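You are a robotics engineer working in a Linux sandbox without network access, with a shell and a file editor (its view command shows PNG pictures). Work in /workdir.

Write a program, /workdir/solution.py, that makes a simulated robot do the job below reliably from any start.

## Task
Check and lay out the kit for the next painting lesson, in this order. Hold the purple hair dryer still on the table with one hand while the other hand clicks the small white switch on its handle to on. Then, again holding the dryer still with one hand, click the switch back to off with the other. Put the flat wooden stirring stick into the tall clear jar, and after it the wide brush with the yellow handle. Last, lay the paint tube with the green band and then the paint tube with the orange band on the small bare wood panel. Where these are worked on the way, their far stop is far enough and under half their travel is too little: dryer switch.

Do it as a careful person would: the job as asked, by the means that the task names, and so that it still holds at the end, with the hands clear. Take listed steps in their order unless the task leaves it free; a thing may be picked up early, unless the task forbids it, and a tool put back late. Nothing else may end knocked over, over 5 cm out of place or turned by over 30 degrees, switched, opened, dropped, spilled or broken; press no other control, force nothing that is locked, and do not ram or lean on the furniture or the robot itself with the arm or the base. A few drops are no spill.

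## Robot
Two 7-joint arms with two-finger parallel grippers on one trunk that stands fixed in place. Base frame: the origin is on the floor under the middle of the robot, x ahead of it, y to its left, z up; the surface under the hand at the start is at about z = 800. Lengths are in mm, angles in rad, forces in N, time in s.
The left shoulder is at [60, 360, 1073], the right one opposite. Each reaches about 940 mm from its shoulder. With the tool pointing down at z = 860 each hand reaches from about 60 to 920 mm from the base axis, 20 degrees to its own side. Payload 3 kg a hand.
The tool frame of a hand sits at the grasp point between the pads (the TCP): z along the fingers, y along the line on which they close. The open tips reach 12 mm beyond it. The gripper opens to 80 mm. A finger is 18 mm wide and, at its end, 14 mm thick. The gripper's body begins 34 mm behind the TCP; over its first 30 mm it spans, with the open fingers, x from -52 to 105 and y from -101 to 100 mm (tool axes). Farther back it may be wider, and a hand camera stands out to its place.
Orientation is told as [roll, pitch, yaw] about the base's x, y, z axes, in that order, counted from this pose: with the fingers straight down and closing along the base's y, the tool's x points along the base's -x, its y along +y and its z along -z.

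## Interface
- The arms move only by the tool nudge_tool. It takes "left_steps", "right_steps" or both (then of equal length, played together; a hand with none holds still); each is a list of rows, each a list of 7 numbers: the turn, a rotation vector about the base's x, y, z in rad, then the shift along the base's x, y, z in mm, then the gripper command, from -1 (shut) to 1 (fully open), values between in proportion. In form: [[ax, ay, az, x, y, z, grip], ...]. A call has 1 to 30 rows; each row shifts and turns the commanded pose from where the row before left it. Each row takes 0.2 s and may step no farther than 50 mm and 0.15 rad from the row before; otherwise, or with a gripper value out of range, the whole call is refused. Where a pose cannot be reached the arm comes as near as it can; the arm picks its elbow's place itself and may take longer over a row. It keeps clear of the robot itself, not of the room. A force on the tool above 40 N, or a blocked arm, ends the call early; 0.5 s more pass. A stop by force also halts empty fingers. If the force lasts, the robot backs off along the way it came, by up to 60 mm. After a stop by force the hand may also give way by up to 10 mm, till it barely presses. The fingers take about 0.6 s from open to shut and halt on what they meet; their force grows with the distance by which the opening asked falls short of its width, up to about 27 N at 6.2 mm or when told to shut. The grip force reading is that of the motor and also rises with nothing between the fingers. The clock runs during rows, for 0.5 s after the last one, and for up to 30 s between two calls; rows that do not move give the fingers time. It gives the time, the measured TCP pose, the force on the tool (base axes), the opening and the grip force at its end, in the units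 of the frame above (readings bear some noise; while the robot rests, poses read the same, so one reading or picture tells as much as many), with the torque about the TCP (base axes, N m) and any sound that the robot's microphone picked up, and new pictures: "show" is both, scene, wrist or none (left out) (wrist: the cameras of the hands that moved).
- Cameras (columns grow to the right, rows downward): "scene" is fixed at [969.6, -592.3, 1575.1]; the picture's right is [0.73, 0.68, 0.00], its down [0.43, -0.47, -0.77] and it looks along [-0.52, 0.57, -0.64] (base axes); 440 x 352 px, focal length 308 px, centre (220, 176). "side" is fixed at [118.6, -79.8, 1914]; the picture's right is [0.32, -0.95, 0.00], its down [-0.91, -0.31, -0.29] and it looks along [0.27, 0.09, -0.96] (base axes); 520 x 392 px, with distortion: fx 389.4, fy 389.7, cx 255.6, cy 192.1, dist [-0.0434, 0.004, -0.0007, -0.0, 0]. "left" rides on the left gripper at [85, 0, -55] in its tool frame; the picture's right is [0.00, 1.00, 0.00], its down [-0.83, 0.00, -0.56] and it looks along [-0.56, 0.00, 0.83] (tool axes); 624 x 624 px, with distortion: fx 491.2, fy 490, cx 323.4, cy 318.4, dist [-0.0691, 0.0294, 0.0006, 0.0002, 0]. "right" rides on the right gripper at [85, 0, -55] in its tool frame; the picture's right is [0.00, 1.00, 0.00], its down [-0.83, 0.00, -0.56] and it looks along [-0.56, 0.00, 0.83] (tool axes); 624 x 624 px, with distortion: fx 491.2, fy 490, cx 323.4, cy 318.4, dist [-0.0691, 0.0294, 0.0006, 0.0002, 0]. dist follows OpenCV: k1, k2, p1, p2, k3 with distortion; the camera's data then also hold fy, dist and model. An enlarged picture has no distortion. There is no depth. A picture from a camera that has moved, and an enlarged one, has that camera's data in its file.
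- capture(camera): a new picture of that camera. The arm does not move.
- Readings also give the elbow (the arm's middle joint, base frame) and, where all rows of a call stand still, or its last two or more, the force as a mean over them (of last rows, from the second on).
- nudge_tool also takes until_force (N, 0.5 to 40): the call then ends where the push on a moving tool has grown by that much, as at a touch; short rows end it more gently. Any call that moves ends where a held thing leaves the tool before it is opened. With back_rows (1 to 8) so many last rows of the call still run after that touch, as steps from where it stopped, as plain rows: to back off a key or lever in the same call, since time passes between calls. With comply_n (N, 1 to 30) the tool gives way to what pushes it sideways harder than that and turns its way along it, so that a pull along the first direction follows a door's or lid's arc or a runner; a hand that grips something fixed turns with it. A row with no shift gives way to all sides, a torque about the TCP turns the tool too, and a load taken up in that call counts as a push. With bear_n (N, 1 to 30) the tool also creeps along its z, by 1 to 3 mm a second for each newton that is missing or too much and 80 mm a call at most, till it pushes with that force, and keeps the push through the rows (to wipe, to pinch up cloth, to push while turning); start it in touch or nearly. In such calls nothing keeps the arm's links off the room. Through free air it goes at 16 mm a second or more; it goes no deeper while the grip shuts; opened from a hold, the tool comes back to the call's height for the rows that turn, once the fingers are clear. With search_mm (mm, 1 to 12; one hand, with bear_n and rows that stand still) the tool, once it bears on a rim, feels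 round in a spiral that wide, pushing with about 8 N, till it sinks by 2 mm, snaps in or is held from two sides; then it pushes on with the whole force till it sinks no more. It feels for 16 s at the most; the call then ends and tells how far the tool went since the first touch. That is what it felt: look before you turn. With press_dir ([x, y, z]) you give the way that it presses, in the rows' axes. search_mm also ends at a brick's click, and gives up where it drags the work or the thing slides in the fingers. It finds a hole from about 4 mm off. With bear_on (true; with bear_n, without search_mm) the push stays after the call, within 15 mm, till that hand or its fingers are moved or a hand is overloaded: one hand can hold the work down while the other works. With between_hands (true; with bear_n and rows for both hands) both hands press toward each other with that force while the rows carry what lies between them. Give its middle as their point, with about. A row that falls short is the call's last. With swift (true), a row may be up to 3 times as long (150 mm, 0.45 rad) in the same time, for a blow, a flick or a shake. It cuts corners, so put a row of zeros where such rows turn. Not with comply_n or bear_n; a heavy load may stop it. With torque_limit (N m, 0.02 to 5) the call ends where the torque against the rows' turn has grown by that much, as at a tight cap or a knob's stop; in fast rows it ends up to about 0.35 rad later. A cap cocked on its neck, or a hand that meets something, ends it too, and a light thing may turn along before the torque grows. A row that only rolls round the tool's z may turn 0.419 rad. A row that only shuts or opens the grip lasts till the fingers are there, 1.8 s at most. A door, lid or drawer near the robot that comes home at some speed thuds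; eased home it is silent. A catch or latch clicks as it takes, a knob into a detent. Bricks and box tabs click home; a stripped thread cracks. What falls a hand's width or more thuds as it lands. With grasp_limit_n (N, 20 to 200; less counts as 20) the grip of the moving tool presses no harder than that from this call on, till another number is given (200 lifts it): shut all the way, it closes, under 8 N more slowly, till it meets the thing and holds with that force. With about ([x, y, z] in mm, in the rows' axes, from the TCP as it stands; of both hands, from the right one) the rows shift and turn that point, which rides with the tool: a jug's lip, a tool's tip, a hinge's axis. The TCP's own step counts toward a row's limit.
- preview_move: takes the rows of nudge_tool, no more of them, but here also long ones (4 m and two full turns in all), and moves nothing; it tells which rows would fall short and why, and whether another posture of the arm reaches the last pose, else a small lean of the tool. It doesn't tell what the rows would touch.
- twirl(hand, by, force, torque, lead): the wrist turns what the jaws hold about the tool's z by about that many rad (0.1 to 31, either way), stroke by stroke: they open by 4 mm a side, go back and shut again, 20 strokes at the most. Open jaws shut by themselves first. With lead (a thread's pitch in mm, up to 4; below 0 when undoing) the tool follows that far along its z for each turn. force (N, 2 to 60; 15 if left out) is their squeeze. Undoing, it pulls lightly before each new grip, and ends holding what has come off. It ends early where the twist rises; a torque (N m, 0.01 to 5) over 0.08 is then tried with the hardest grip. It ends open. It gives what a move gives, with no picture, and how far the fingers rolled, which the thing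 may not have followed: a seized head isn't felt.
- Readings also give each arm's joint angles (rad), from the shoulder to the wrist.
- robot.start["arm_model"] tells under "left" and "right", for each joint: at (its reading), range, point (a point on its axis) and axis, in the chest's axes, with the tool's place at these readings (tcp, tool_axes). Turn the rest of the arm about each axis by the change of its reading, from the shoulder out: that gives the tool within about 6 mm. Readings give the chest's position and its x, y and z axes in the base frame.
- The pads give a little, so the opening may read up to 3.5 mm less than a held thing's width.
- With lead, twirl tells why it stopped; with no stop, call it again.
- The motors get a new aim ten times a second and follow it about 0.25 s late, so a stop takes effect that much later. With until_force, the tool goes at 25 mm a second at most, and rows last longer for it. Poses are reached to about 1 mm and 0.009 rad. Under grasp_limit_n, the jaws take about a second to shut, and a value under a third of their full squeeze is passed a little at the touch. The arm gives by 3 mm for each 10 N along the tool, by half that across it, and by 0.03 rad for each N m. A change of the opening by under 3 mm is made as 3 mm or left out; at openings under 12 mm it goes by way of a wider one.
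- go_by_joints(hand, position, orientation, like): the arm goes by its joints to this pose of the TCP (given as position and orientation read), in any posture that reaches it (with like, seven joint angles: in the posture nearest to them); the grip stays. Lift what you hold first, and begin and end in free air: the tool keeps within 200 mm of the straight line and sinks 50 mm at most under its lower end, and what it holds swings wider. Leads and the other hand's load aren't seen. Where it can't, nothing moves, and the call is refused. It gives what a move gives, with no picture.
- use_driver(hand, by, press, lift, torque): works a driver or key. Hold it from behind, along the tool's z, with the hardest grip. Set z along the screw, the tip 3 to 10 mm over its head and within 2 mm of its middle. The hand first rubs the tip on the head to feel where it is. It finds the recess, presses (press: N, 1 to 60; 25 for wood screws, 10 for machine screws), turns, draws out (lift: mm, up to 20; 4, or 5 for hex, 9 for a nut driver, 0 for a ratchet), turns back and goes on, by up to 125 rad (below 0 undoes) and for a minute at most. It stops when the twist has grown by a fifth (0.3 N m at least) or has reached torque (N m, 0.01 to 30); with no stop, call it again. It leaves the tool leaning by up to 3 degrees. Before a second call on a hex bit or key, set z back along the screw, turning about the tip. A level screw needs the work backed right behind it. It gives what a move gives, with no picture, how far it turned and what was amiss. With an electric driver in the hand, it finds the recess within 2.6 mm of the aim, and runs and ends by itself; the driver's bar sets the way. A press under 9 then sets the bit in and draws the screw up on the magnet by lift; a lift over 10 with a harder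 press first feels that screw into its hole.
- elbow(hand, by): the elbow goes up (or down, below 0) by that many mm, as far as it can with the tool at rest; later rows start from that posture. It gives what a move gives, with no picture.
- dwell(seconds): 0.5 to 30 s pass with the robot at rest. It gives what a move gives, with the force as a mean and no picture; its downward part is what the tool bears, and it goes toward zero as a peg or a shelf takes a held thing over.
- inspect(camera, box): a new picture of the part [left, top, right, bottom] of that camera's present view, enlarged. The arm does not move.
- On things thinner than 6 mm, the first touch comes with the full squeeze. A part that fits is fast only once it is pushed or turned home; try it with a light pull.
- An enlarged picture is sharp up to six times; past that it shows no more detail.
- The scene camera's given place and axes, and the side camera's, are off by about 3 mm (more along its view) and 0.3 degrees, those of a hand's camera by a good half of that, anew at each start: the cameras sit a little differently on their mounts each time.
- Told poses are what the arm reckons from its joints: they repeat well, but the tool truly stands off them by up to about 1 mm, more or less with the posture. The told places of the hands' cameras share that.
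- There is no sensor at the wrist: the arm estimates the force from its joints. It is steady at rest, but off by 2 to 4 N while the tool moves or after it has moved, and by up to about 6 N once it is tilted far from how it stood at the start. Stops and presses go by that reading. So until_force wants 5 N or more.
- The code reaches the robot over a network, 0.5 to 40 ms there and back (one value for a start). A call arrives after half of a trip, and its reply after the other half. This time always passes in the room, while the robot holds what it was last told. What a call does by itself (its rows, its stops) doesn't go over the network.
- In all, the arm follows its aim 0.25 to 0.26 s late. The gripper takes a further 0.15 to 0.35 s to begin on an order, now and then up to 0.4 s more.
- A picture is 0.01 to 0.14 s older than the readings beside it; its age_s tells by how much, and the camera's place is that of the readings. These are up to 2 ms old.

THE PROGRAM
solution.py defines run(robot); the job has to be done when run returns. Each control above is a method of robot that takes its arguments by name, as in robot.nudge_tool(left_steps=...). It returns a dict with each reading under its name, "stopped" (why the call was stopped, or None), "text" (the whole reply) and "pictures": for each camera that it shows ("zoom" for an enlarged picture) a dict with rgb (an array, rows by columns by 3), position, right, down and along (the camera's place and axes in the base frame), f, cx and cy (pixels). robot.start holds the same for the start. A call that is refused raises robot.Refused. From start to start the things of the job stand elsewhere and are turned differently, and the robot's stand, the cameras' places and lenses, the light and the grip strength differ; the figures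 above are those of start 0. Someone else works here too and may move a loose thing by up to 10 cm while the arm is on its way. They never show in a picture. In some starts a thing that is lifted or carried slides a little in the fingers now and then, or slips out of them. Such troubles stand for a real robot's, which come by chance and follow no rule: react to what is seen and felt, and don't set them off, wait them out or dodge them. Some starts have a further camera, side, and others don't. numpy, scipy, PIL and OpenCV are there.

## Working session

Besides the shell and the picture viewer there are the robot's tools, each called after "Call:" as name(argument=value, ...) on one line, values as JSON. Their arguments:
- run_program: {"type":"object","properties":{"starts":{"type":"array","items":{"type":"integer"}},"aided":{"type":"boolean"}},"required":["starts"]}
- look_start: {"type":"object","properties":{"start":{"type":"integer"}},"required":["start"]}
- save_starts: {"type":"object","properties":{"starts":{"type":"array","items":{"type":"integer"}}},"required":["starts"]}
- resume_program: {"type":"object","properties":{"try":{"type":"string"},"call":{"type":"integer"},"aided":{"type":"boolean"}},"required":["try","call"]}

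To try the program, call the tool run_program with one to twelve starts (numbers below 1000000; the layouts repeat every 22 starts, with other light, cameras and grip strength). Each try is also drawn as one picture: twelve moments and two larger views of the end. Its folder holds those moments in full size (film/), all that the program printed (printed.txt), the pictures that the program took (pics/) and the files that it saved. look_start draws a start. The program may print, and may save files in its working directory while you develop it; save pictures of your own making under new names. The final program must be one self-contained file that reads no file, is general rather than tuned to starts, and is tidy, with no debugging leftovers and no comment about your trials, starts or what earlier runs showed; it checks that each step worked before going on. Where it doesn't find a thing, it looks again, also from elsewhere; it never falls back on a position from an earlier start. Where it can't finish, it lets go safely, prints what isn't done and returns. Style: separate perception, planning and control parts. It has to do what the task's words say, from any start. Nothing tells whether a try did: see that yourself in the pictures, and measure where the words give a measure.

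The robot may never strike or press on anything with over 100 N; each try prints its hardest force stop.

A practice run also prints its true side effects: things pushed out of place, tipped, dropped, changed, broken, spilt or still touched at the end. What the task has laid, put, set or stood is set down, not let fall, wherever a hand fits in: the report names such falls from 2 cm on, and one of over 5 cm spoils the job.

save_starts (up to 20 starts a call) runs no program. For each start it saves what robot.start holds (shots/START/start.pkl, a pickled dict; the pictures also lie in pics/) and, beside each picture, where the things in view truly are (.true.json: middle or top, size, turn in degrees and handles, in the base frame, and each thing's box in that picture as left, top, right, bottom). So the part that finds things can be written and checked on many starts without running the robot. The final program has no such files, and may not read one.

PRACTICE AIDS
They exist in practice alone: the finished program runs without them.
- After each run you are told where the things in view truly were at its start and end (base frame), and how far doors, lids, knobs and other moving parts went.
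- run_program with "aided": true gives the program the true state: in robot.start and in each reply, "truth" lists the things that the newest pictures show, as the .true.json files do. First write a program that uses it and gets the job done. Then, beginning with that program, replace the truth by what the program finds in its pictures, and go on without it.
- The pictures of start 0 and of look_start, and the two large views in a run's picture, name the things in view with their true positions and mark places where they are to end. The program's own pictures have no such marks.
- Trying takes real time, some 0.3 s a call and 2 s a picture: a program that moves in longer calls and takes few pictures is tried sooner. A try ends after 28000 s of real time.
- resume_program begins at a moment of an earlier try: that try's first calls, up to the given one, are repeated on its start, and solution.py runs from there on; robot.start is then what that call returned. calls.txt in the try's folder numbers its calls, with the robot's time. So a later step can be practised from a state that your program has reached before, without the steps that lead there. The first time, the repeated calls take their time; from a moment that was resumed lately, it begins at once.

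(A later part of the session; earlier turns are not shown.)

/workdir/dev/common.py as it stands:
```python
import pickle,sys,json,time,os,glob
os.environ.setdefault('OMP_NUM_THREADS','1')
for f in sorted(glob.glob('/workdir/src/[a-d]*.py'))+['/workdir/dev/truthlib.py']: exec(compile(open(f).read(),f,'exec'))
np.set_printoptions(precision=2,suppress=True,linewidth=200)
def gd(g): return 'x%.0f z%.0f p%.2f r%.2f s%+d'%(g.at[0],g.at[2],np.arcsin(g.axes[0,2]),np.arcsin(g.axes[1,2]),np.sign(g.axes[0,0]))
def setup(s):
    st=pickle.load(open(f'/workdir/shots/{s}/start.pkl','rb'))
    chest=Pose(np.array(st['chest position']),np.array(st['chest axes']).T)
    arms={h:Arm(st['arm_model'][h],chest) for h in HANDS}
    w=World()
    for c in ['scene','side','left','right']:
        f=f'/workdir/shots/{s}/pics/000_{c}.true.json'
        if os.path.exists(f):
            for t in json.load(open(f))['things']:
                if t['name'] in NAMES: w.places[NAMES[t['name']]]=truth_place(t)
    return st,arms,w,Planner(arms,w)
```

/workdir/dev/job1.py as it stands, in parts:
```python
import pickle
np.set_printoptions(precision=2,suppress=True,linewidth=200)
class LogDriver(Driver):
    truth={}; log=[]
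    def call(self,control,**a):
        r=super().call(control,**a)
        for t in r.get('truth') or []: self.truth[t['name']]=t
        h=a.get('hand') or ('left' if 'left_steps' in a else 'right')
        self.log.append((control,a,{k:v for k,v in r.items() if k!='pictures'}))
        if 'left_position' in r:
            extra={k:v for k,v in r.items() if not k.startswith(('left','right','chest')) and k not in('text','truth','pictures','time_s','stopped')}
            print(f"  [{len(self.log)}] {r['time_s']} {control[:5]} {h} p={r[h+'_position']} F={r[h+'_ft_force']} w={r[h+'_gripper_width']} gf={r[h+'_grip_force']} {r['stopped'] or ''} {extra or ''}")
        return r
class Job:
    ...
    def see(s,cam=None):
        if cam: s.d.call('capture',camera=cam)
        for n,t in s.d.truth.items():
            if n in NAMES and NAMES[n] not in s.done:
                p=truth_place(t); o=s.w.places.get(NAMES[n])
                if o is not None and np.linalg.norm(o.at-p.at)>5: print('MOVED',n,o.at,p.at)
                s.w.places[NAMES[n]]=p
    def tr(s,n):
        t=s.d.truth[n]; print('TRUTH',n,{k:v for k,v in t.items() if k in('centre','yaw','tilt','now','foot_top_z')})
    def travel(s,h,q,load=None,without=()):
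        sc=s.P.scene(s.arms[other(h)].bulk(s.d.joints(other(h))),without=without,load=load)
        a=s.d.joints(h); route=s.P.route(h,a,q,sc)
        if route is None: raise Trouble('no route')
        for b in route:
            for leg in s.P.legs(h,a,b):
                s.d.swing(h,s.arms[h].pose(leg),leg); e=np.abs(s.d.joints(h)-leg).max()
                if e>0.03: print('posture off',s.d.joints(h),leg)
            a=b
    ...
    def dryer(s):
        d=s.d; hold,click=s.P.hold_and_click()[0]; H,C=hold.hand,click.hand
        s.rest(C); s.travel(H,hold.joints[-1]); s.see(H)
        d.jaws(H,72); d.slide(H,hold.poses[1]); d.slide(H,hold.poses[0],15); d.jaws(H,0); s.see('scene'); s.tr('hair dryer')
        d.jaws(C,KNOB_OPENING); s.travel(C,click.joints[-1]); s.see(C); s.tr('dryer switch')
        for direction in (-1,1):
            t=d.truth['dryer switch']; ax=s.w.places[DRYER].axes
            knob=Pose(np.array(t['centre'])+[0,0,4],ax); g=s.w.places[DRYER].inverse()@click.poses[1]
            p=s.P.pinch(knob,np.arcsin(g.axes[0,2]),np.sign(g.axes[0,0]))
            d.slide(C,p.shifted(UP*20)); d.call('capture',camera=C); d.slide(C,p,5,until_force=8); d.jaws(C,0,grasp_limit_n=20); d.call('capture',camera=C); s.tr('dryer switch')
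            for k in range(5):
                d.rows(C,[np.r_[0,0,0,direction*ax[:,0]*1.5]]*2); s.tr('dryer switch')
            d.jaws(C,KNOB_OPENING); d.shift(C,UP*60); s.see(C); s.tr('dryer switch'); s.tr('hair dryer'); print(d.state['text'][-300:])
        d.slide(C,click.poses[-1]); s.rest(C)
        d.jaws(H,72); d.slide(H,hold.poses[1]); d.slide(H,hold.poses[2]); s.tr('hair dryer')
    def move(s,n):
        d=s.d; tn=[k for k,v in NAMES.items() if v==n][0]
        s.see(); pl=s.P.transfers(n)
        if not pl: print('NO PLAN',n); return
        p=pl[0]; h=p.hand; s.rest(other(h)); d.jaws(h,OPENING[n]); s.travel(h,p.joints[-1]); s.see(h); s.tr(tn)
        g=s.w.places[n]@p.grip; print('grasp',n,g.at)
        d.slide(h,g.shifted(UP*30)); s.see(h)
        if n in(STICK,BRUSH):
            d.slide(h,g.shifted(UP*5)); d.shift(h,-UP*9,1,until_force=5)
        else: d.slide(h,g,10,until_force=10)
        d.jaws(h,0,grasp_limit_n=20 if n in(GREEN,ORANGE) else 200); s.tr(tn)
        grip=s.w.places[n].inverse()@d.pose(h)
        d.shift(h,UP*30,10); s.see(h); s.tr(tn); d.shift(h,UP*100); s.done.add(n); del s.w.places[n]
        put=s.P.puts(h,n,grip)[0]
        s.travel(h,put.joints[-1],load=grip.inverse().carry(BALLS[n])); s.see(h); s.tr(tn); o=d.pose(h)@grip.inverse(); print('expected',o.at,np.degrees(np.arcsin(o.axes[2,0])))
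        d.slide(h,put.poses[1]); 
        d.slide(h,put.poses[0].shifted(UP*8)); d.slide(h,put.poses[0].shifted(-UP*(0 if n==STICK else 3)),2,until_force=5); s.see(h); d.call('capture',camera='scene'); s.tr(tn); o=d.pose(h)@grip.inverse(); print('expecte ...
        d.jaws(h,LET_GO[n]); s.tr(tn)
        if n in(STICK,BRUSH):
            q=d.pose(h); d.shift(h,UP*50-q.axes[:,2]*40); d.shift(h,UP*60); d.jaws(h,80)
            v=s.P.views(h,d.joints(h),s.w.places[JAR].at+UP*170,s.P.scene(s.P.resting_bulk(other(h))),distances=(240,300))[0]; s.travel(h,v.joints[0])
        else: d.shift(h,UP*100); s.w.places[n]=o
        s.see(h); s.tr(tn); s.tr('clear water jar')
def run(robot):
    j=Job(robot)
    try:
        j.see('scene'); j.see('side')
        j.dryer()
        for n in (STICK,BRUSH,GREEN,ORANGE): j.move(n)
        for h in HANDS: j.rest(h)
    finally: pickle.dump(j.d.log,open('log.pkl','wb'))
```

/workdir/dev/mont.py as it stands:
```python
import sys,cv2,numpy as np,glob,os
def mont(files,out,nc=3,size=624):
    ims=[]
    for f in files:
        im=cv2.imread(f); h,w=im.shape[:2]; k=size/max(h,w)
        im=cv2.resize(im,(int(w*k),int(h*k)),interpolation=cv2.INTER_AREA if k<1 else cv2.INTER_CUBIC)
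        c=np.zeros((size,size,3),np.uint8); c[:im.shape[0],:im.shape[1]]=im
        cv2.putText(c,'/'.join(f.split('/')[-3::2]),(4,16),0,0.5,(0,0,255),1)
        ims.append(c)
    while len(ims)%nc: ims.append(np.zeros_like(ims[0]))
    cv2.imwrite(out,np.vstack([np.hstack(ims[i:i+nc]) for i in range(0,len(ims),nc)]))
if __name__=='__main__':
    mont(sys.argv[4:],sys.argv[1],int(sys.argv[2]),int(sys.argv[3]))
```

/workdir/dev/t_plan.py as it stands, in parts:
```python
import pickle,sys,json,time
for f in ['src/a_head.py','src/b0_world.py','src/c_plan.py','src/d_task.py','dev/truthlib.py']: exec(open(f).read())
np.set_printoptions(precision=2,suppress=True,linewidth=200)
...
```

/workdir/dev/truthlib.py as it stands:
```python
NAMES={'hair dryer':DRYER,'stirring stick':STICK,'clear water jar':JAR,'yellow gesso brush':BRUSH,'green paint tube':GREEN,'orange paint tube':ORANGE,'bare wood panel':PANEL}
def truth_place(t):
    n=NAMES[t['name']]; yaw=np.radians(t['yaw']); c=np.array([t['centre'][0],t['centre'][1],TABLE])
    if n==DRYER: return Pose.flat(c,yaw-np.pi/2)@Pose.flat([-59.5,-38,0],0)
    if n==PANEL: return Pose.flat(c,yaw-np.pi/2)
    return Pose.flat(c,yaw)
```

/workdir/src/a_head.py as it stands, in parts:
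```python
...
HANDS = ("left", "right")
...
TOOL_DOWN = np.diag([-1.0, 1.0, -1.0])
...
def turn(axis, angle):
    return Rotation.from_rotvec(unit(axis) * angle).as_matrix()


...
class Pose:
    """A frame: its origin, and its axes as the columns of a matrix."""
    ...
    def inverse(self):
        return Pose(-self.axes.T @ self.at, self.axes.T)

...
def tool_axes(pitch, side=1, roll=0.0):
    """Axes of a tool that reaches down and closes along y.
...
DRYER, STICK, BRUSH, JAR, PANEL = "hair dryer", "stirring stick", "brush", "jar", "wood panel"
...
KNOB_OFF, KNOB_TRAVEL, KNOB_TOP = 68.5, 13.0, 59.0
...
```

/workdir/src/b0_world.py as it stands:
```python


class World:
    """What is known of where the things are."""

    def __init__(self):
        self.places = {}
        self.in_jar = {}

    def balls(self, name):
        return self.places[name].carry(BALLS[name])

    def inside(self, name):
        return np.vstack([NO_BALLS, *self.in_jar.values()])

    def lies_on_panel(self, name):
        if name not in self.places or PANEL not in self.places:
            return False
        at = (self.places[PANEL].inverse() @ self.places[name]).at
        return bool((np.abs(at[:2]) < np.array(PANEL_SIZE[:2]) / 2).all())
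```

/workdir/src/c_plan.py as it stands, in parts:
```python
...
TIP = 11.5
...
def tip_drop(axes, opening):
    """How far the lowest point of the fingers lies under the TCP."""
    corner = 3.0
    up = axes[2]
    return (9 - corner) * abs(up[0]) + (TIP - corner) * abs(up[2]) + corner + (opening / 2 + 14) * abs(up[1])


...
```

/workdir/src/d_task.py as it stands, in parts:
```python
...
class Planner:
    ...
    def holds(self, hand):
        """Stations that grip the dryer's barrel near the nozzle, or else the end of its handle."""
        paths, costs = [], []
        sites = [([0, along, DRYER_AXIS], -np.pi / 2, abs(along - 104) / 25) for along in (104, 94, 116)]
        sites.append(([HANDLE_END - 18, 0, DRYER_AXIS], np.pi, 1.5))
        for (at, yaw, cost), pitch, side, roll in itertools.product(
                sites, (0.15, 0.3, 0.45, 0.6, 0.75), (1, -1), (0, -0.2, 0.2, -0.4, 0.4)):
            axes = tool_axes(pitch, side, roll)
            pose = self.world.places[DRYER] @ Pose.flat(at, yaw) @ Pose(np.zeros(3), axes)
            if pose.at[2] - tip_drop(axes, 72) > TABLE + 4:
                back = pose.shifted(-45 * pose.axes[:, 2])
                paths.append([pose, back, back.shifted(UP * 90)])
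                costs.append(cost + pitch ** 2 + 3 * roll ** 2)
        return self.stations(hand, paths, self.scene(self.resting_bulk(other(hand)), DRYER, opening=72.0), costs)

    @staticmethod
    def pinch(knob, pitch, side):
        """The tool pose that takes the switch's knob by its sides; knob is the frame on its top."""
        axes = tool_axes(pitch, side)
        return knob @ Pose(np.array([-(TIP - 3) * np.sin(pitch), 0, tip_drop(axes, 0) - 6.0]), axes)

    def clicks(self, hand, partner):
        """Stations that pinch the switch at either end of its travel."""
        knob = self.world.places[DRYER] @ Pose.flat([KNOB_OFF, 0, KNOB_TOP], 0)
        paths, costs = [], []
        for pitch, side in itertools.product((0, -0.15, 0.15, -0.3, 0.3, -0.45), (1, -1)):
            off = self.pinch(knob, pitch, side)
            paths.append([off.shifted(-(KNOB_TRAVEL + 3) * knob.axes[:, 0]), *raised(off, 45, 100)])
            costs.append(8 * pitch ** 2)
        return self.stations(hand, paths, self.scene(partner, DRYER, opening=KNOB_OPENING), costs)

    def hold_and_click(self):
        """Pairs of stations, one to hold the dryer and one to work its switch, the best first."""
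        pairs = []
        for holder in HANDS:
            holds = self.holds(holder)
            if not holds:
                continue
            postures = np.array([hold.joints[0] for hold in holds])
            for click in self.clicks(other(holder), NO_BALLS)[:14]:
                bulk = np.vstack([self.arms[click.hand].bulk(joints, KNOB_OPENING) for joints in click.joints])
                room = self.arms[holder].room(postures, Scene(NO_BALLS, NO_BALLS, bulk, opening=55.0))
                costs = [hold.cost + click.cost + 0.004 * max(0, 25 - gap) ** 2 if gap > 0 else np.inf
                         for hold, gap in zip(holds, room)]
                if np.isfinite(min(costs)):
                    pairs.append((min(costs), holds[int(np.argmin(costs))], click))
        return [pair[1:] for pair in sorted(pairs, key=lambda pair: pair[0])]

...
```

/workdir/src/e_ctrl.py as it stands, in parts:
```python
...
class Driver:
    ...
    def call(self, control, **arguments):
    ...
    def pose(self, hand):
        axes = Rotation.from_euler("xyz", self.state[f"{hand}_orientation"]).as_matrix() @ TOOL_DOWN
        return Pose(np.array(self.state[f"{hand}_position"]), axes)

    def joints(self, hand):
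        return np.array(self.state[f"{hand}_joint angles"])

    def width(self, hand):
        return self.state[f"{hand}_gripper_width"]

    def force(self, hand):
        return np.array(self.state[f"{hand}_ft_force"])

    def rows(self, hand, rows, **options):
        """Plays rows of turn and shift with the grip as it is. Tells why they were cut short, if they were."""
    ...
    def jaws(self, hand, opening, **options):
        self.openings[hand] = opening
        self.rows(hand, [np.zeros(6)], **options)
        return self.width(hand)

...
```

```bash
cd /workdir; python3 - <<'EOF'
import re
p='src/d_task.py'; s=open(p).read()
s=s.replace("""sites, (0.15, 0.3, 0.45, 0.6, 0.75), (1, -1), (0, -0.2, 0.2, -0.4, 0.4)):""","""sites, (0.15, 0.3, 0.45, 0.6, 0.75), (1, -1), (0, -0.2, 0.2, -0.4, 0.4, -0.55, 0.55)):""")
s=s.replace("""    def pinch(knob, pitch, side):
        \"\"\"The tool pose that takes the switch's knob by its sides; knob is the frame on its top.\"\"\"
        axes = tool_axes(pitch, side)
        return knob @ Pose(np.array([-(TIP - 3) * np.sin(pitch), 0, tip_drop(axes, 0) - 6.0]), axes)
""","""    def pinch(pitch, side, roll):
        \"\"\"The tool pose that takes the switch's knob by its sides, in a frame on the knob's top.\"\"\"
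        axes = tool_axes(pitch, side, roll)
        at = -(TIP - 3) * axes[:, 2]
        return Pose(np.array([at[0], at[1], tip_drop(tool_axes(pitch, side), 0) - 6.0 + 3 * abs(roll)]), axes)
""")
s=s.replace("""        for pitch, side in itertools.product((0, -0.15, 0.15, -0.3, 0.3, -0.45), (1, -1)):
            off = self.pinch(knob, pitch, side)
""","""        for pitch, side, roll in itertools.product((0, -0.15, 0.15, -0.3, 0.3, -0.45), (1, -1), (0, 0.1, 0.2, -0.1, -0.2)):
            off = knob @ self.pinch(pitch, side, roll)
""")
s=s.replace("costs.append(8 * pitch ** 2)","costs.append(8 * pitch ** 2 + 40 * roll ** 2)")
s=s.replace("NO_BALLS)[:14]:","NO_BALLS):")
open(p,'w').write(s)
EOF
cat > tmp/t.py <<'EOF'
exec(open('dev/common.py').read())
for s in map(int,sys.argv[1:]):
    st,arms,w,P=setup(s); t0=time.time()
    pairs=P.hold_and_click(); print(s,len(pairs),time.time()-t0)
    for h,c in pairs[:3]:
        g=w.places[DRYER].inverse()@h.poses[0]; k=w.places[DRYER].inverse()@c.poses[1]
        print('  hold',h.hand,'%.1f'%h.cost,g.at,g.axes[:,2],'cam',g.axes[:,0].round(1),'click %.1f'%c.cost,gd(k),h.joints[0],c.joints[0])
EOF
OMP_NUM_THREADS=1 python3 tmp/t.py 5 2 17 20 14 18
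```

```text
5 24 2.6078574657440186
  hold left 1.2 [  0. 116.  35.] [-0.18 -0.43 -0.88] cam [ 0.1 -0.9  0.4] click 2.1 x72 z67 p-0.45 r0.09 s+1 [ 1.15  0.61 -0.39  1.93  1.12  0.75  1.57] [-0.43  0.47  0.66  2.09 -0.1   1.1  -2.87]
  hold left 1.2 [  0. 116.  35.] [-0.18 -0.43 -0.88] cam [ 0.1 -0.9  0.4] click 2.1 x72 z67 p-0.45 r0.09 s-1 [ 1.15  0.61 -0.39  1.93  1.12  0.75  1.57] [-0.43  0.47  0.66  2.09 -0.1   1.1   0.27]
  hold left 1.5 [  0. 116.  35.] [-0.18 -0.43 -0.88] cam [ 0.1 -0.9  0.4] click 2.0 x72 z67 p-0.45 r0.09 s+1 [ 0.86  0.57 -0.07  1.95  0.92  0.62  1.65] [ 0.17  0.38  0.04  2.09  0.18  1.11 -3.08]
2 128 5.048720121383667
  hold left 1.3 [  0. 116.  35.] [ 0.   -0.68 -0.73] cam [ 0.  -0.7  0.7] click 0.8 x71 z66 p-0.30 r0.00 s-1 [0.19 0.54 0.44 2.12 1.32 0.42 0.89] [-0.19  0.59  0.63  1.89 -0.25  1.05  0.55]
  hold left 1.3 [  0. 116.  35.] [ 0.   -0.68 -0.73] cam [ 0.  -0.7  0.7] click 0.8 x71 z66 p-0.30 r0.00 s+1 [0.19 0.54 0.44 2.12 1.32 0.42 0.89] [-0.19  0.59  0.63  1.89 -0.25  1.05 -2.59]
  hold left 1.0 [  0. 116.  35.] [ 0.   -0.56 -0.83] cam [ 0.  -0.8  0.6] click 1.2 x71 z66 p-0.30 r0.10 s-1 [0.29 0.51 0.38 2.13 1.07 0.35 1.17] [-0.24  0.58  0.65  1.93 -0.17  0.99  0.46]
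17 55 3.7432808876037598
  hold left 1.6 [  0. 116.  35.] [ 0.16 -0.56 -0.81] cam [-0.1 -0.8  0.6] click 0.4 x68 z65 p0.00 r0.10 s-1 [ 0.98  0.78  0.31  1.6  -1.02  1.06 -1.29] [ 0.36  0.15  0.01  2.48  0.05  0.61 -1.29]
  hold left 0.9 [  0. 116.  35.] [ 0.18 -0.43 -0.88] cam [-0.1 -0.9  0.4] click 1.6 x68 z65 p-0.00 r0.20 s-1 [ 0.91  0.79  0.36  1.58 -0.89  1.05 -1.4 ] [ 0.35  0.18  0.02  2.41  0.09  0.74 -1.33]
  hold left 1.1 [  0. 116.  35.] [ 0.   -0.56 -0.83] cam [ 0.  -0.8  0.6] click 0.7 x70 z66 p-0.15 r0.10 s-1 [ 1.43  0.7  -0.28  1.78 -0.71  0.62 -1.28] [ 1.13  0.21 -0.7   2.45  0.06  0.68 -1.25]
20 132 3.942845582962036
  hold right 1.2 [  0. 116.  35.] [ 0.15 -0.68 -0.72] cam [-0.1 -0.7  0.7] click 0.4 x68 z65 p-0.00 r0.10 s-1 [-0.21  0.31  0.18  2.4   0.93  0.91  0.85] [ 0.9   0.53  0.03  1.91  0.08  0.62 -2.29]
  hold right 1.2 [  0. 116.  35.] [ 0.15 -0.68 -0.72] cam [-0.1 -0.7  0.7] click 0.4 x68 z65 p-0.00 r0.10 s+1 [-0.21  0.31  0.18  2.4   0.93  0.91  0.85] [0.9  0.53 0.03 1.91 0.08 0.62 0.86]
  hold right 1.2 [  0. 116.  35.] [ 0.15 -0.68 -0.72] cam [-0.1 -0.7  0.7] click 0.6 x70 z66 p-0.15 r0.10 s-1 [-0.21  0.31  0.18  2.4   0.93  0.91  0.85] [ 0.98  0.5  -0.04  1.99 -0.09  0.48 -2.11]
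14 123 3.792166233062744
  hold left 1.6 [ -0. 116.  35.] [ 0.16 -0.56 -0.81] cam [-0.1 -0.8  0.6] click 0.4 x68 z65 p-0.00 r0.10 s-1 [ 1.97  0.61 -0.91  2.34 -0.56  0.26 -1.65] [ 0.57  0.3   0.03  2.25  0.1   0.67 -0.88]
  hold left 1.6 [ -0. 116.  35.] [ 0.16 -0.56 -0.81] cam [-0.1 -0.8  0.6] click 0.5 x68 z65 p-0.00 r0.10 s-1 [ 1.97  0.61 -0.91  2.34 -0.56  0.26 -1.65] [ 1.16  0.36 -0.56  2.24  0.4   0.71 -1.09]
  hold left 1.6 [ -0. 116.  35.] [ 0.16 -0.56 -0.81] cam [-0.1 -0.8  0.6] click 0.5 x68 z65 p-0.00 r0.10 s-1 [ 1.97  0.61 -0.91  2.34 -0.56  0.26 -1.65] [-0.03  0.37  0.61  2.25 -0.23  0.68 -0.66]
18 102 3.173759937286377
  hold left 1.1 [ -0. 116.  35.] [ 0.16 -0.56 -0.81] cam [-0.1 -0.8  0.6] click 0.5 x69 z65 p0.00 r0.10 s-1 [ 1.27  0.55 -0.37  2.06 -0.97  0.46 -1.48] [ 1.01  0.55 -0.55  1.95  0.45  0.85 -1.25]
  hold left 1.4 [ -0. 116.  35.] [ 0.15 -0.68 -0.72] cam [-0.1 -0.7  0.7] click 0.4 x69 z65 p0.00 r0.10 s-1 [ 1.36  0.57 -0.45  2.07 -1.24  0.47 -1.21] [ 0.48  0.47  0.02  1.97  0.07  0.79 -1.01]
  hold left 1.4 [ -0. 116.  35.] [ 0.15 -0.68 -0.72] cam [-0.1 -0.7  0.7] click 0.6 x70 z66 p-0.15 r0.10 s-1 [ 1.36  0.57 -0.45  2.07 -1.24  0.47 -1.21] [ 0.54  0.51 -0.02  1.88 -0.07  0.92 -0.89]
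```

```bash
cd /workdir; cat > tmp/t.py <<'EOF'
exec(open('dev/common.py').read())
ims=[]
for s in range(12):
    d=pickle.load(open(f'runs/004_start{s}/survey.pkl','rb'))
    v=d['views'][1]
    for h in HANDS:
        p=v['pictures'][h]
        R=Rotation.from_euler('xyz',v[h+'_orientation']).as_matrix()@TOOL_DOWN
        c=R.T@(np.array(p['position'])-v[h+'_position'])
        if s<4: print(s,h,c,R.T@p['right'],R.T@p['down'],R.T@p['along'],p['f'],p['fy'],p['cx'],p['cy'],p['dist'],v[h+'_gripper_width'],list(p.keys()) if s==0 else '')
        if h=='right' and s<4: ims.append(cv2.resize(p['rgb'][430:,:,::-1],None,fx=2.5,fy=2.5,interpolation=cv2.INTER_CUBIC))
im=np.vstack(ims[:3]); im=(255*(im/255.)**0.6).astype(np.uint8)
cv2.imwrite('tmp/m1.png',im)
EOF
OMP_NUM_THREADS=1 python3 tmp/t.py
```

```text
0 left [ 84.41  -0.69 -54.41] [0. 1. 0.] [-0.83  0.   -0.56] [-0.56  0.    0.83] 491.2 490.0 323.4 318.4 [-0.07  0.03  0.    0.    0.  ] 79.9 ['position', 'right', 'down', 'along', 'f', 'cx', 'cy', 'fy', 'dist', 'model', 'age_s', 'rgb']
0 right [ 85.9   -0.02 -54.97] [ 0.  1. -0.] [-0.83  0.   -0.56] [-0.56  0.    0.83] 491.2 490.0 323.4 318.4 [-0.07  0.03  0.    0.    0.  ] 79.9 ['position', 'right', 'down', 'along', 'f', 'cx', 'cy', 'fy', 'dist', 'model', 'age_s', 'rgb']
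1 left [ 85.14   0.61 -53.79] [ 0.  1. -0.] [-0.83  0.   -0.56] [-0.56  0.    0.83] 491.2 490.0 323.4 318.4 [-0.07  0.03  0.    0.    0.  ] 80.1 
1 right [ 84.37   0.11 -55.48] [0. 1. 0.] [-0.83  0.   -0.56] [-0.56  0.    0.83] 491.2 490.0 323.4 318.4 [-0.07  0.03  0.    0.    0.  ] 80.1 
2 left [ 84.5   -0.8  -54.42] [ 0.  1. -0.] [-0.83  0.   -0.56] [-0.56  0.    0.83] 491.2 490.0 323.4 318.4 [-0.07  0.03  0.    0.    0.  ] 80.0 
2 right [ 85.65   0.01 -54.97] [ 0.  1. -0.] [-0.83  0.   -0.56] [-0.56  0.    0.83] 491.2 490.0 323.4 318.4 [-0.07  0.03  0.    0.    0.  ] 80.0 
3 left [ 85.1   -0.49 -54.44] [-0.  1. -0.] [-0.83 -0.   -0.56] [-0.56  0.    0.83] 491.2 490.0 323.4 318.4 [-0.07  0.03  0.    0.    0.  ] 80.0 
3 right [ 85.12   0.73 -55.13] [ 0.  1. -0.] [-0.83 -0.   -0.56] [-0.56  0.    0.83] 491.2 490.0 323.4 318.4 [-0.07  0.03  0.    0.    0.  ] 80.0 
```

View /workdir/tmp/m1.png

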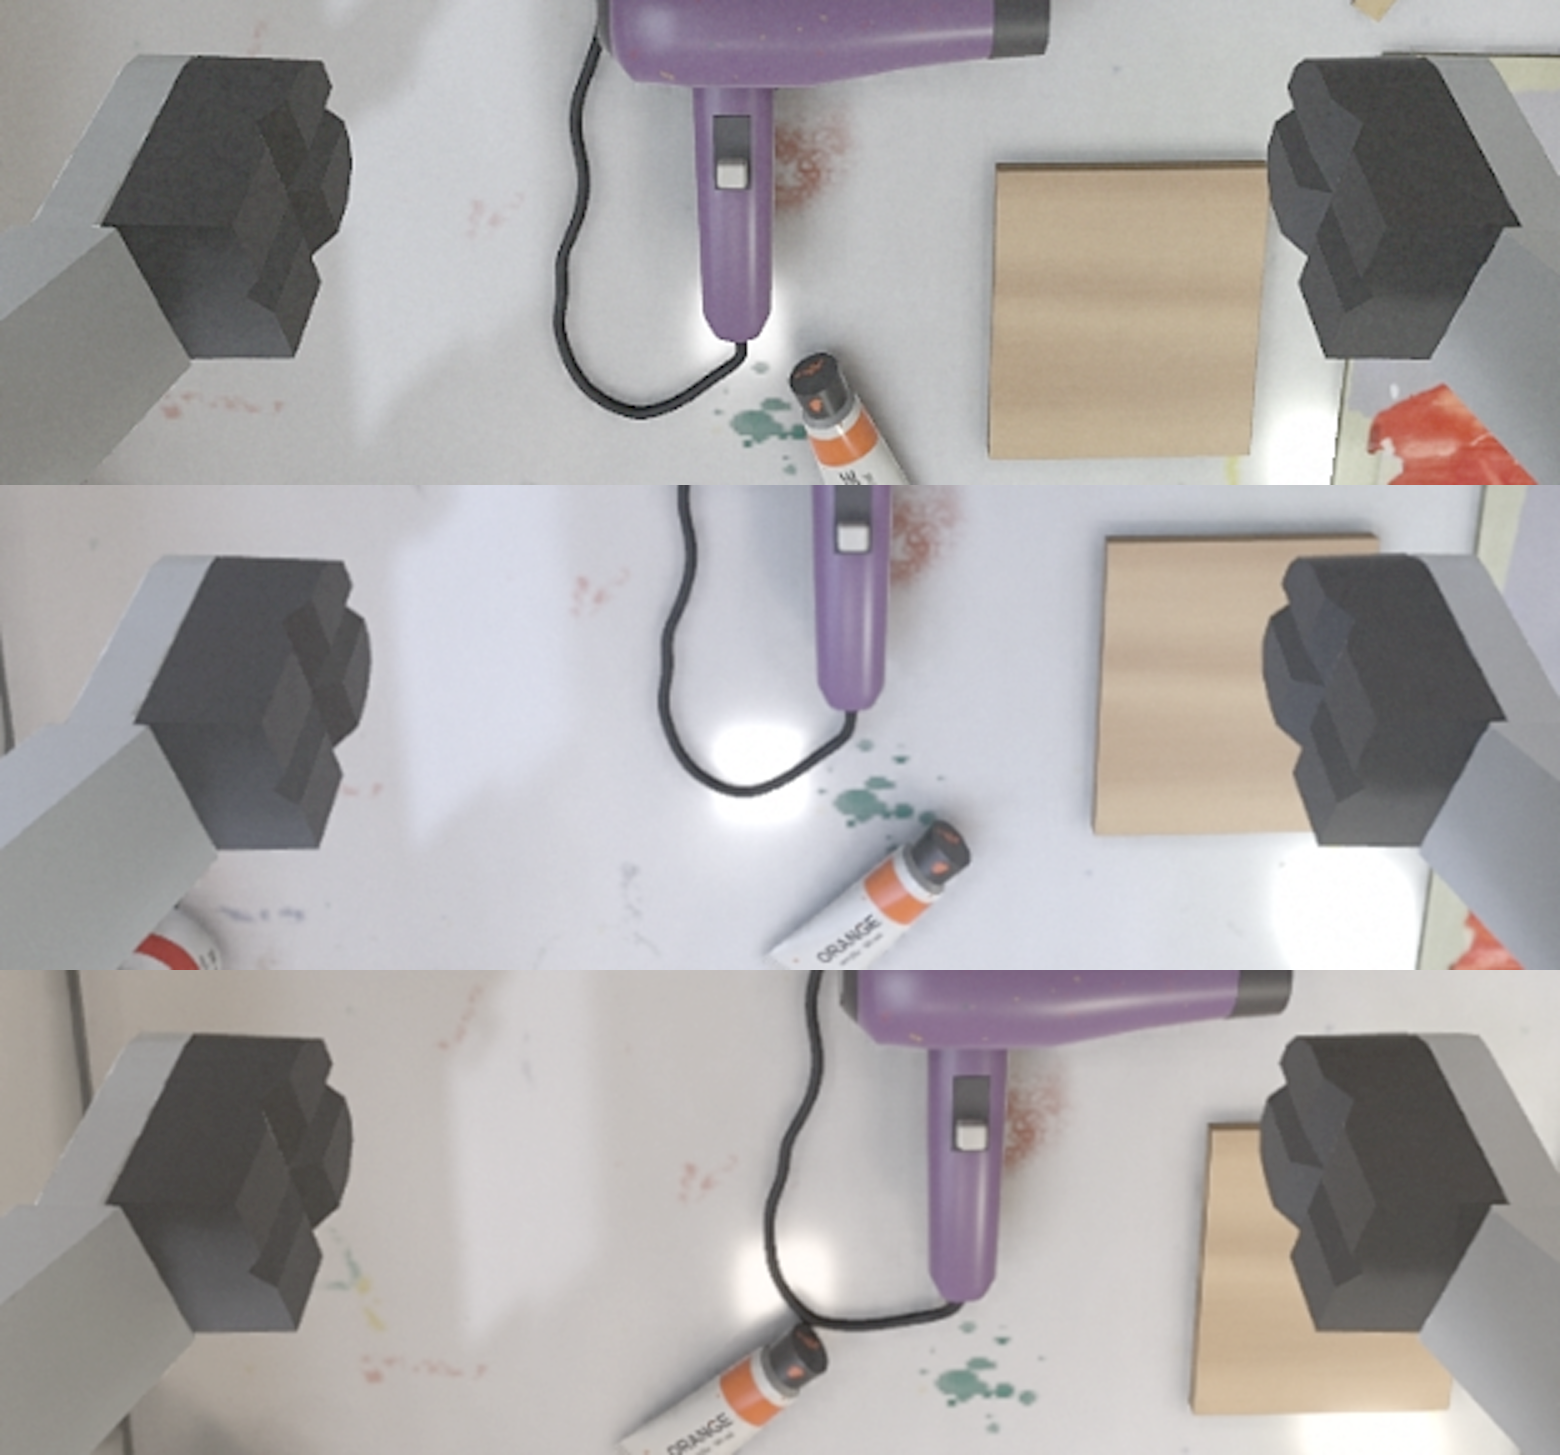

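```bash
cd /workdir; ls runs/003_start0/pics/*.png | tr '\n' ' '; cat > dev/data.py <<'EOF'
exec(open('/workdir/dev/common.py').read())
def load_pic(f):
    m=json.load(open(f[:-4]+'.json')); m['rgb']=cv2.imread(f)[...,::-1].copy(); return m
EOF
cat runs/006_start0/pics/016_right.json; python3 dev/mont.py tmp/m1.png 3 624 $(ls runs/003_start0/pics/*.png | grep -v 000_ | head -9)
```

```text
runs/003_start0/pics/000_left.png runs/003_start0/pics/000_right.png runs/003_start0/pics/000_scene.png runs/003_start0/pics/000_side.png runs/003_start0/pics/003_right.png runs/003_start0/pics/004_zoom.png runs/003_start0/pics/008_right.png runs/003_start0/pics/012_right.png runs/003_start0/pics/016_right.png runs/003_start0/pics/020_right.png runs/003_start0/pics/025_left.png runs/003_start0/pics/029_left.png runs/003_start0/pics/032_left.png runs/003_start0/pics/033_scene.png runs/003_start0/pics/034_zoom.png {"position": [683.3, -231.9, 1019.6], "right": [-0.0004, -1.0, 0.001], "down": [-0.8259, 0.0009, 0.5638], "along": [-0.5638, -0.0006, -0.8259], "f": 491.2, "cx": 323.4, "cy": 318.4, "fy": 490.0, "dist": [-0.0691, 0.0294, 0.0006, 0.0002, 0], "model": "radial", "age_s": 0.044}
```

View /workdir/tmp/m1.png

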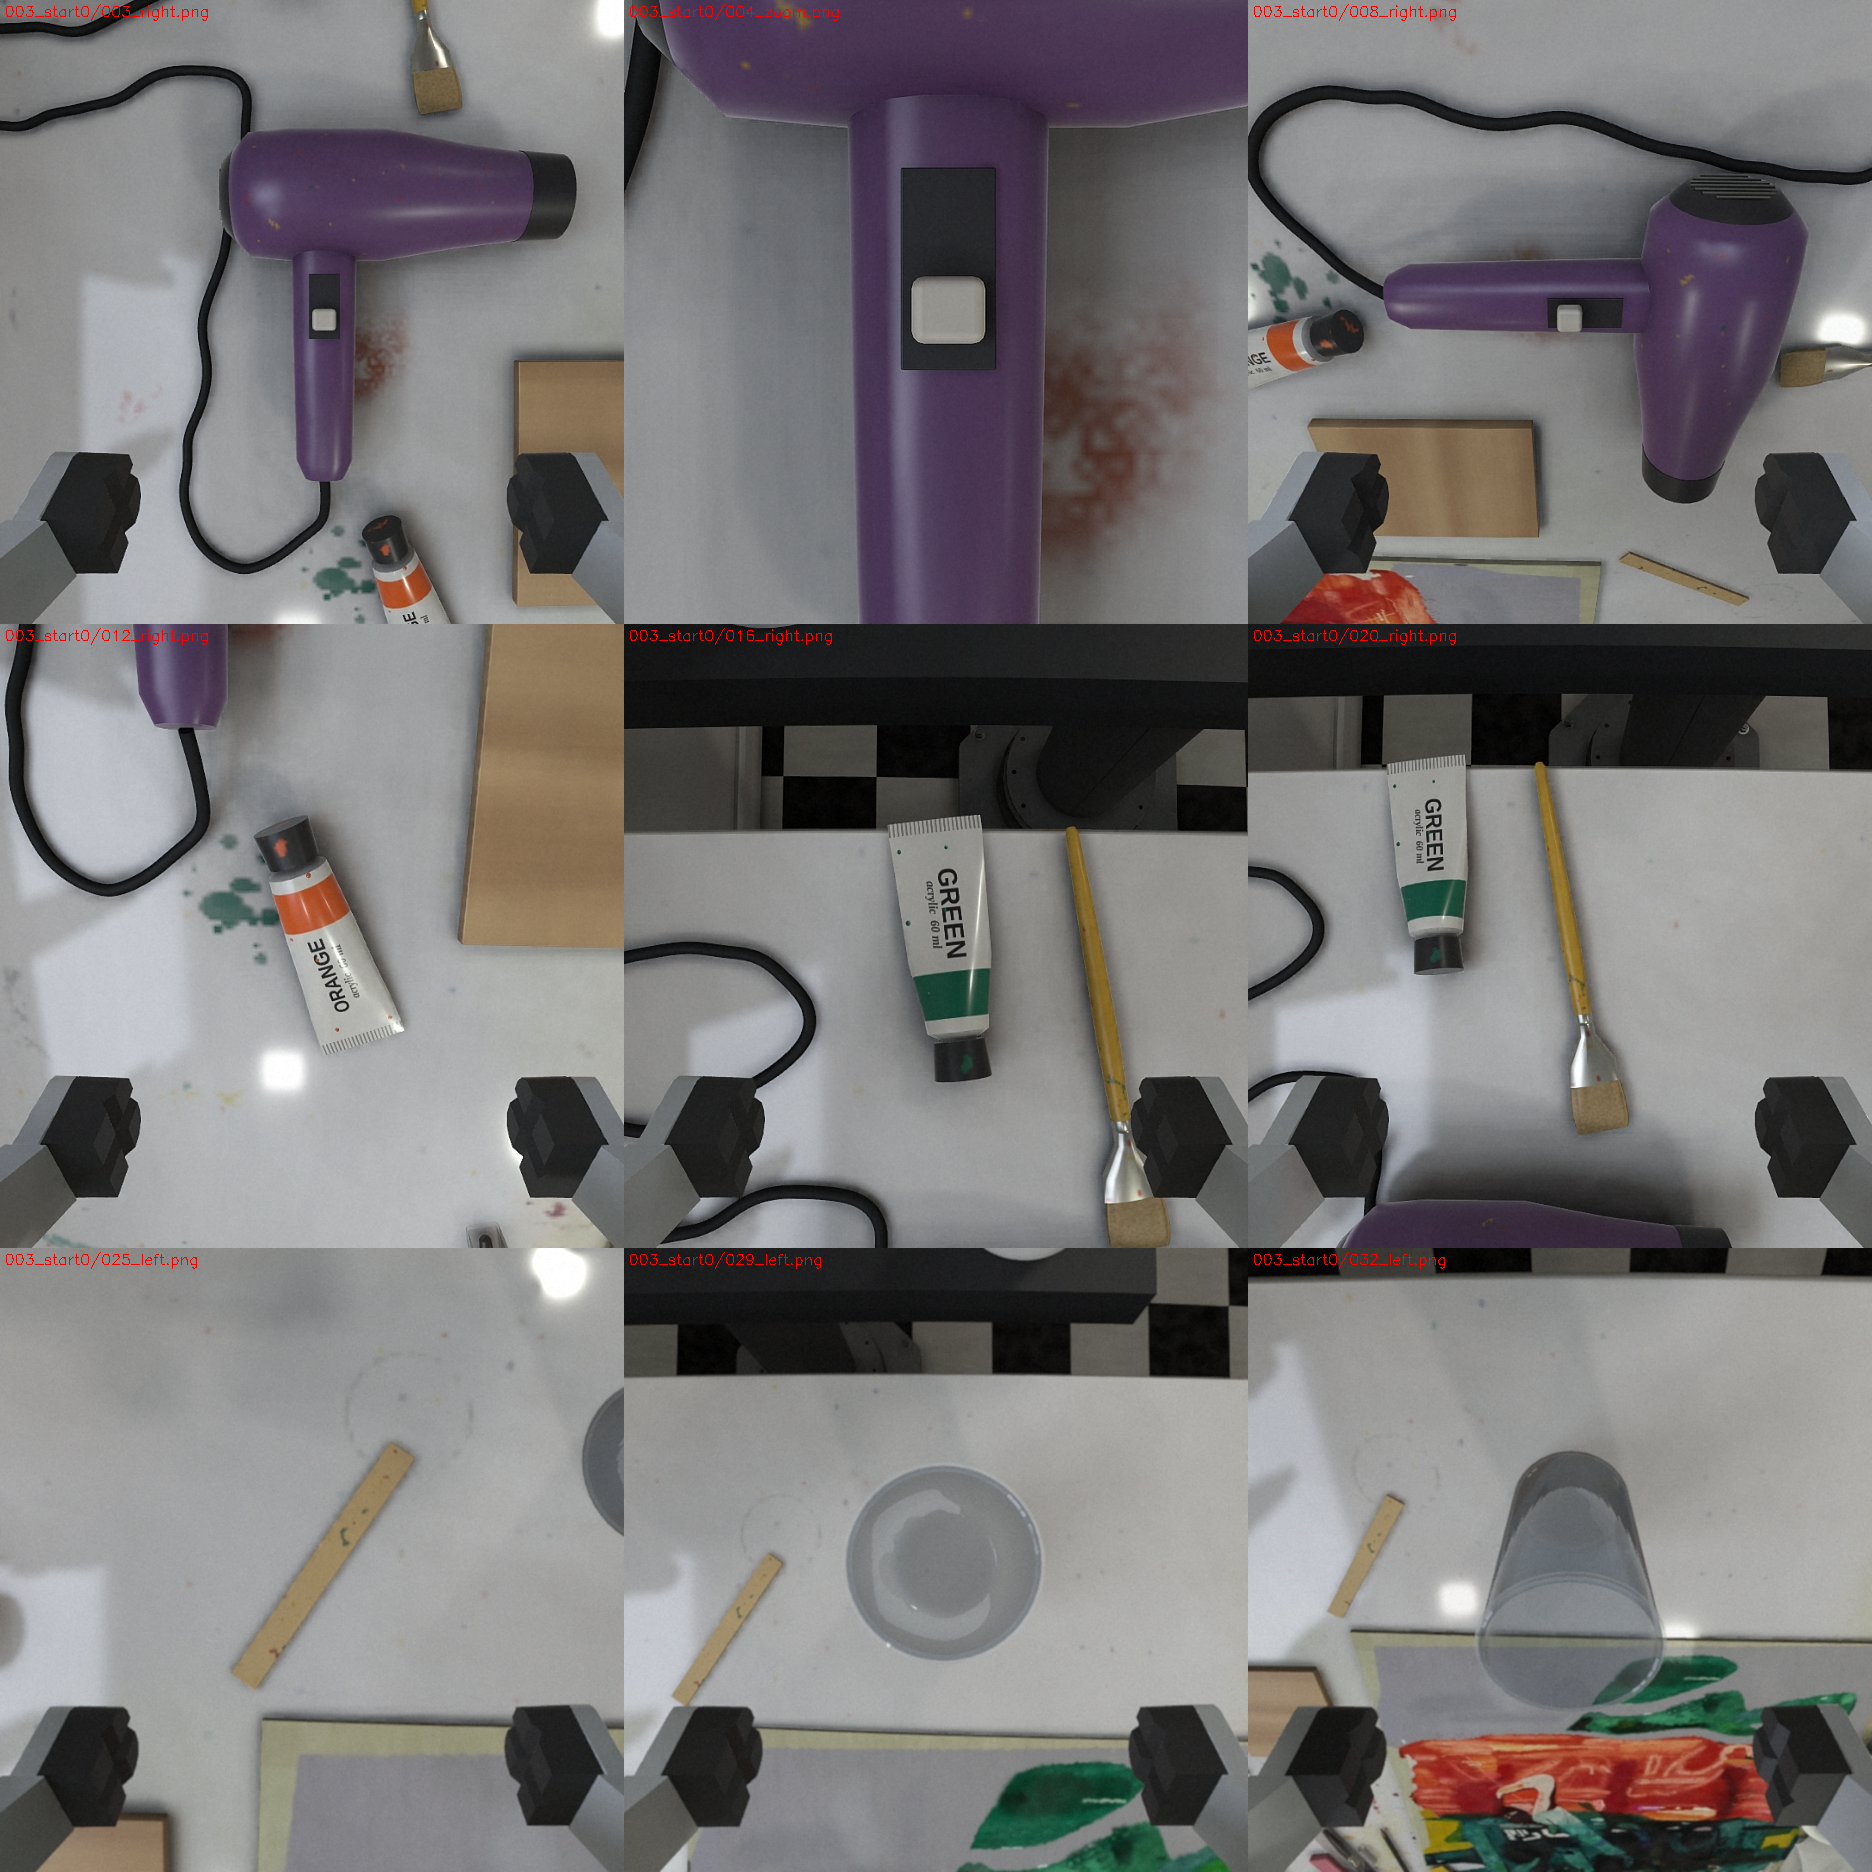

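```bash
cd /workdir; python3 - <<'EOF'
p='dev/job1.py'; s=open(p).read()
s=s.replace("""        for t in r.get('truth') or []: self.truth[t['name']]=t
""","""        for t in r.get('truth') or []:
            o=self.truth.get(t['name'])
            if o and t['name']!=self.held and np.linalg.norm(np.subtract(o['centre'],t['centre']))>8 and t['name']!='dryer switch': print('JUMP',len(self.log)+1,t['name'],o['centre'],o.get('yaw'),t['centre'],t.get('yaw'),'L',self.state['left_position'],'R',self.state['right_position'])
            self.truth[t['name']]=t
""")
s=s.replace("truth={}; log=[]","truth={}; log=[]; held=None")
s=s.replace("""            print(f"  [{len(self.log)}]""","""            vp(f"  [{len(self.log)}]""")
s=s.replace("import pickle\n","import pickle\nVF=open('verbose.txt','w')\ndef vp(*a): print(*a,file=VF,flush=True)\n")
s=s.replace("""        if cam: s.d.call('capture',camera=cam)
""","""        if cam:
            s.d.call('capture',camera=cam)
            if cam in HANDS: s.d.call('capture',camera='scene')
""")
s=s.replace("print('TRUTH'","vp('TRUTH'").replace("print('MOVED'","vp('MOVED'").replace("print('posture off'","vp('posture off'").replace("print('grasp'","vp('grasp'").replace("print('expected'","vp('expected'").replace("; print(d.state['text'][-300:])","")
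s=s.replace("p=s.P.pinch(knob,np.arcsin(g.axes[0,2]),np.sign(g.axes[0,0]))","p=knob@Pose(g.at-[KNOB_OFF,0,KNOB_TOP],g.axes)")
s=s.replace("""            for k in range(5):
                d.rows(C,[np.r_[0,0,0,direction*ax[:,0]*1.5]]*2); s.tr('dryer switch')
""","""            d.rows(C,[np.r_[0,0,0,direction*ax[:,0]*1.5]]*10); s.tr('dryer switch'); print('switch',d.truth['dryer switch']['now'],d.force(C),d.width(C),d.width(H))
""")
s=s.replace("d.jaws(h,0,grasp_limit_n=20 if","d.held=tn; d.jaws(h,0,grasp_limit_n=20 if")
s=s.replace("        s.see(h); s.tr(tn); s.tr('clear water jar')","        s.see(h); s.tr(tn); s.tr('clear water jar'); d.held=None")
s=s.replace("""        j.see('scene'); j.see('side')
""","""        d=j.d
        def both(goals):
            mv={h:np.r_[Rotation.from_matrix(g.axes@d.pose(h).axes.T).as_rotvec(),g.at-d.pose(h).at] for h,g in goals.items()}
            n=int(max(max(np.linalg.norm(m[3:])/40,np.linalg.norm(m[:3])/.12) for m in mv.values()))+1
            d.call('nudge_tool',**{h+'_steps':[[*(m/n),1.0]]*n for h,m in mv.items()},show='both')
        both({h:Pose(np.array([600.,y,1250]),TOOL_DOWN) for h,y in zip(HANDS,(200,-200))})
        both({h:Pose(np.array([400.,y,1250]),turn([0,1,0],.35)@TOOL_DOWN) for h,y in zip(HANDS,(240,-180))})
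        j.see('scene')
""")
s=s.replace("    finally: pickle","    except Trouble as e: print('TROUBLE',e)\n    finally: pickle")
open(p,'w').write(s)
EOF
grep -n "pitch" dev/base.py | head -3; cat src/a_head.py src/b0_world.py src/c_plan.py src/d_task.py src/e_ctrl.py dev/truthlib.py dev/job1.py > solution.py
```

```text
36:def RR(yaw=0,pitch=0,roll=0): return Rot.from_euler('xyz',[roll,pitch,yaw]).as_matrix()@R0
```

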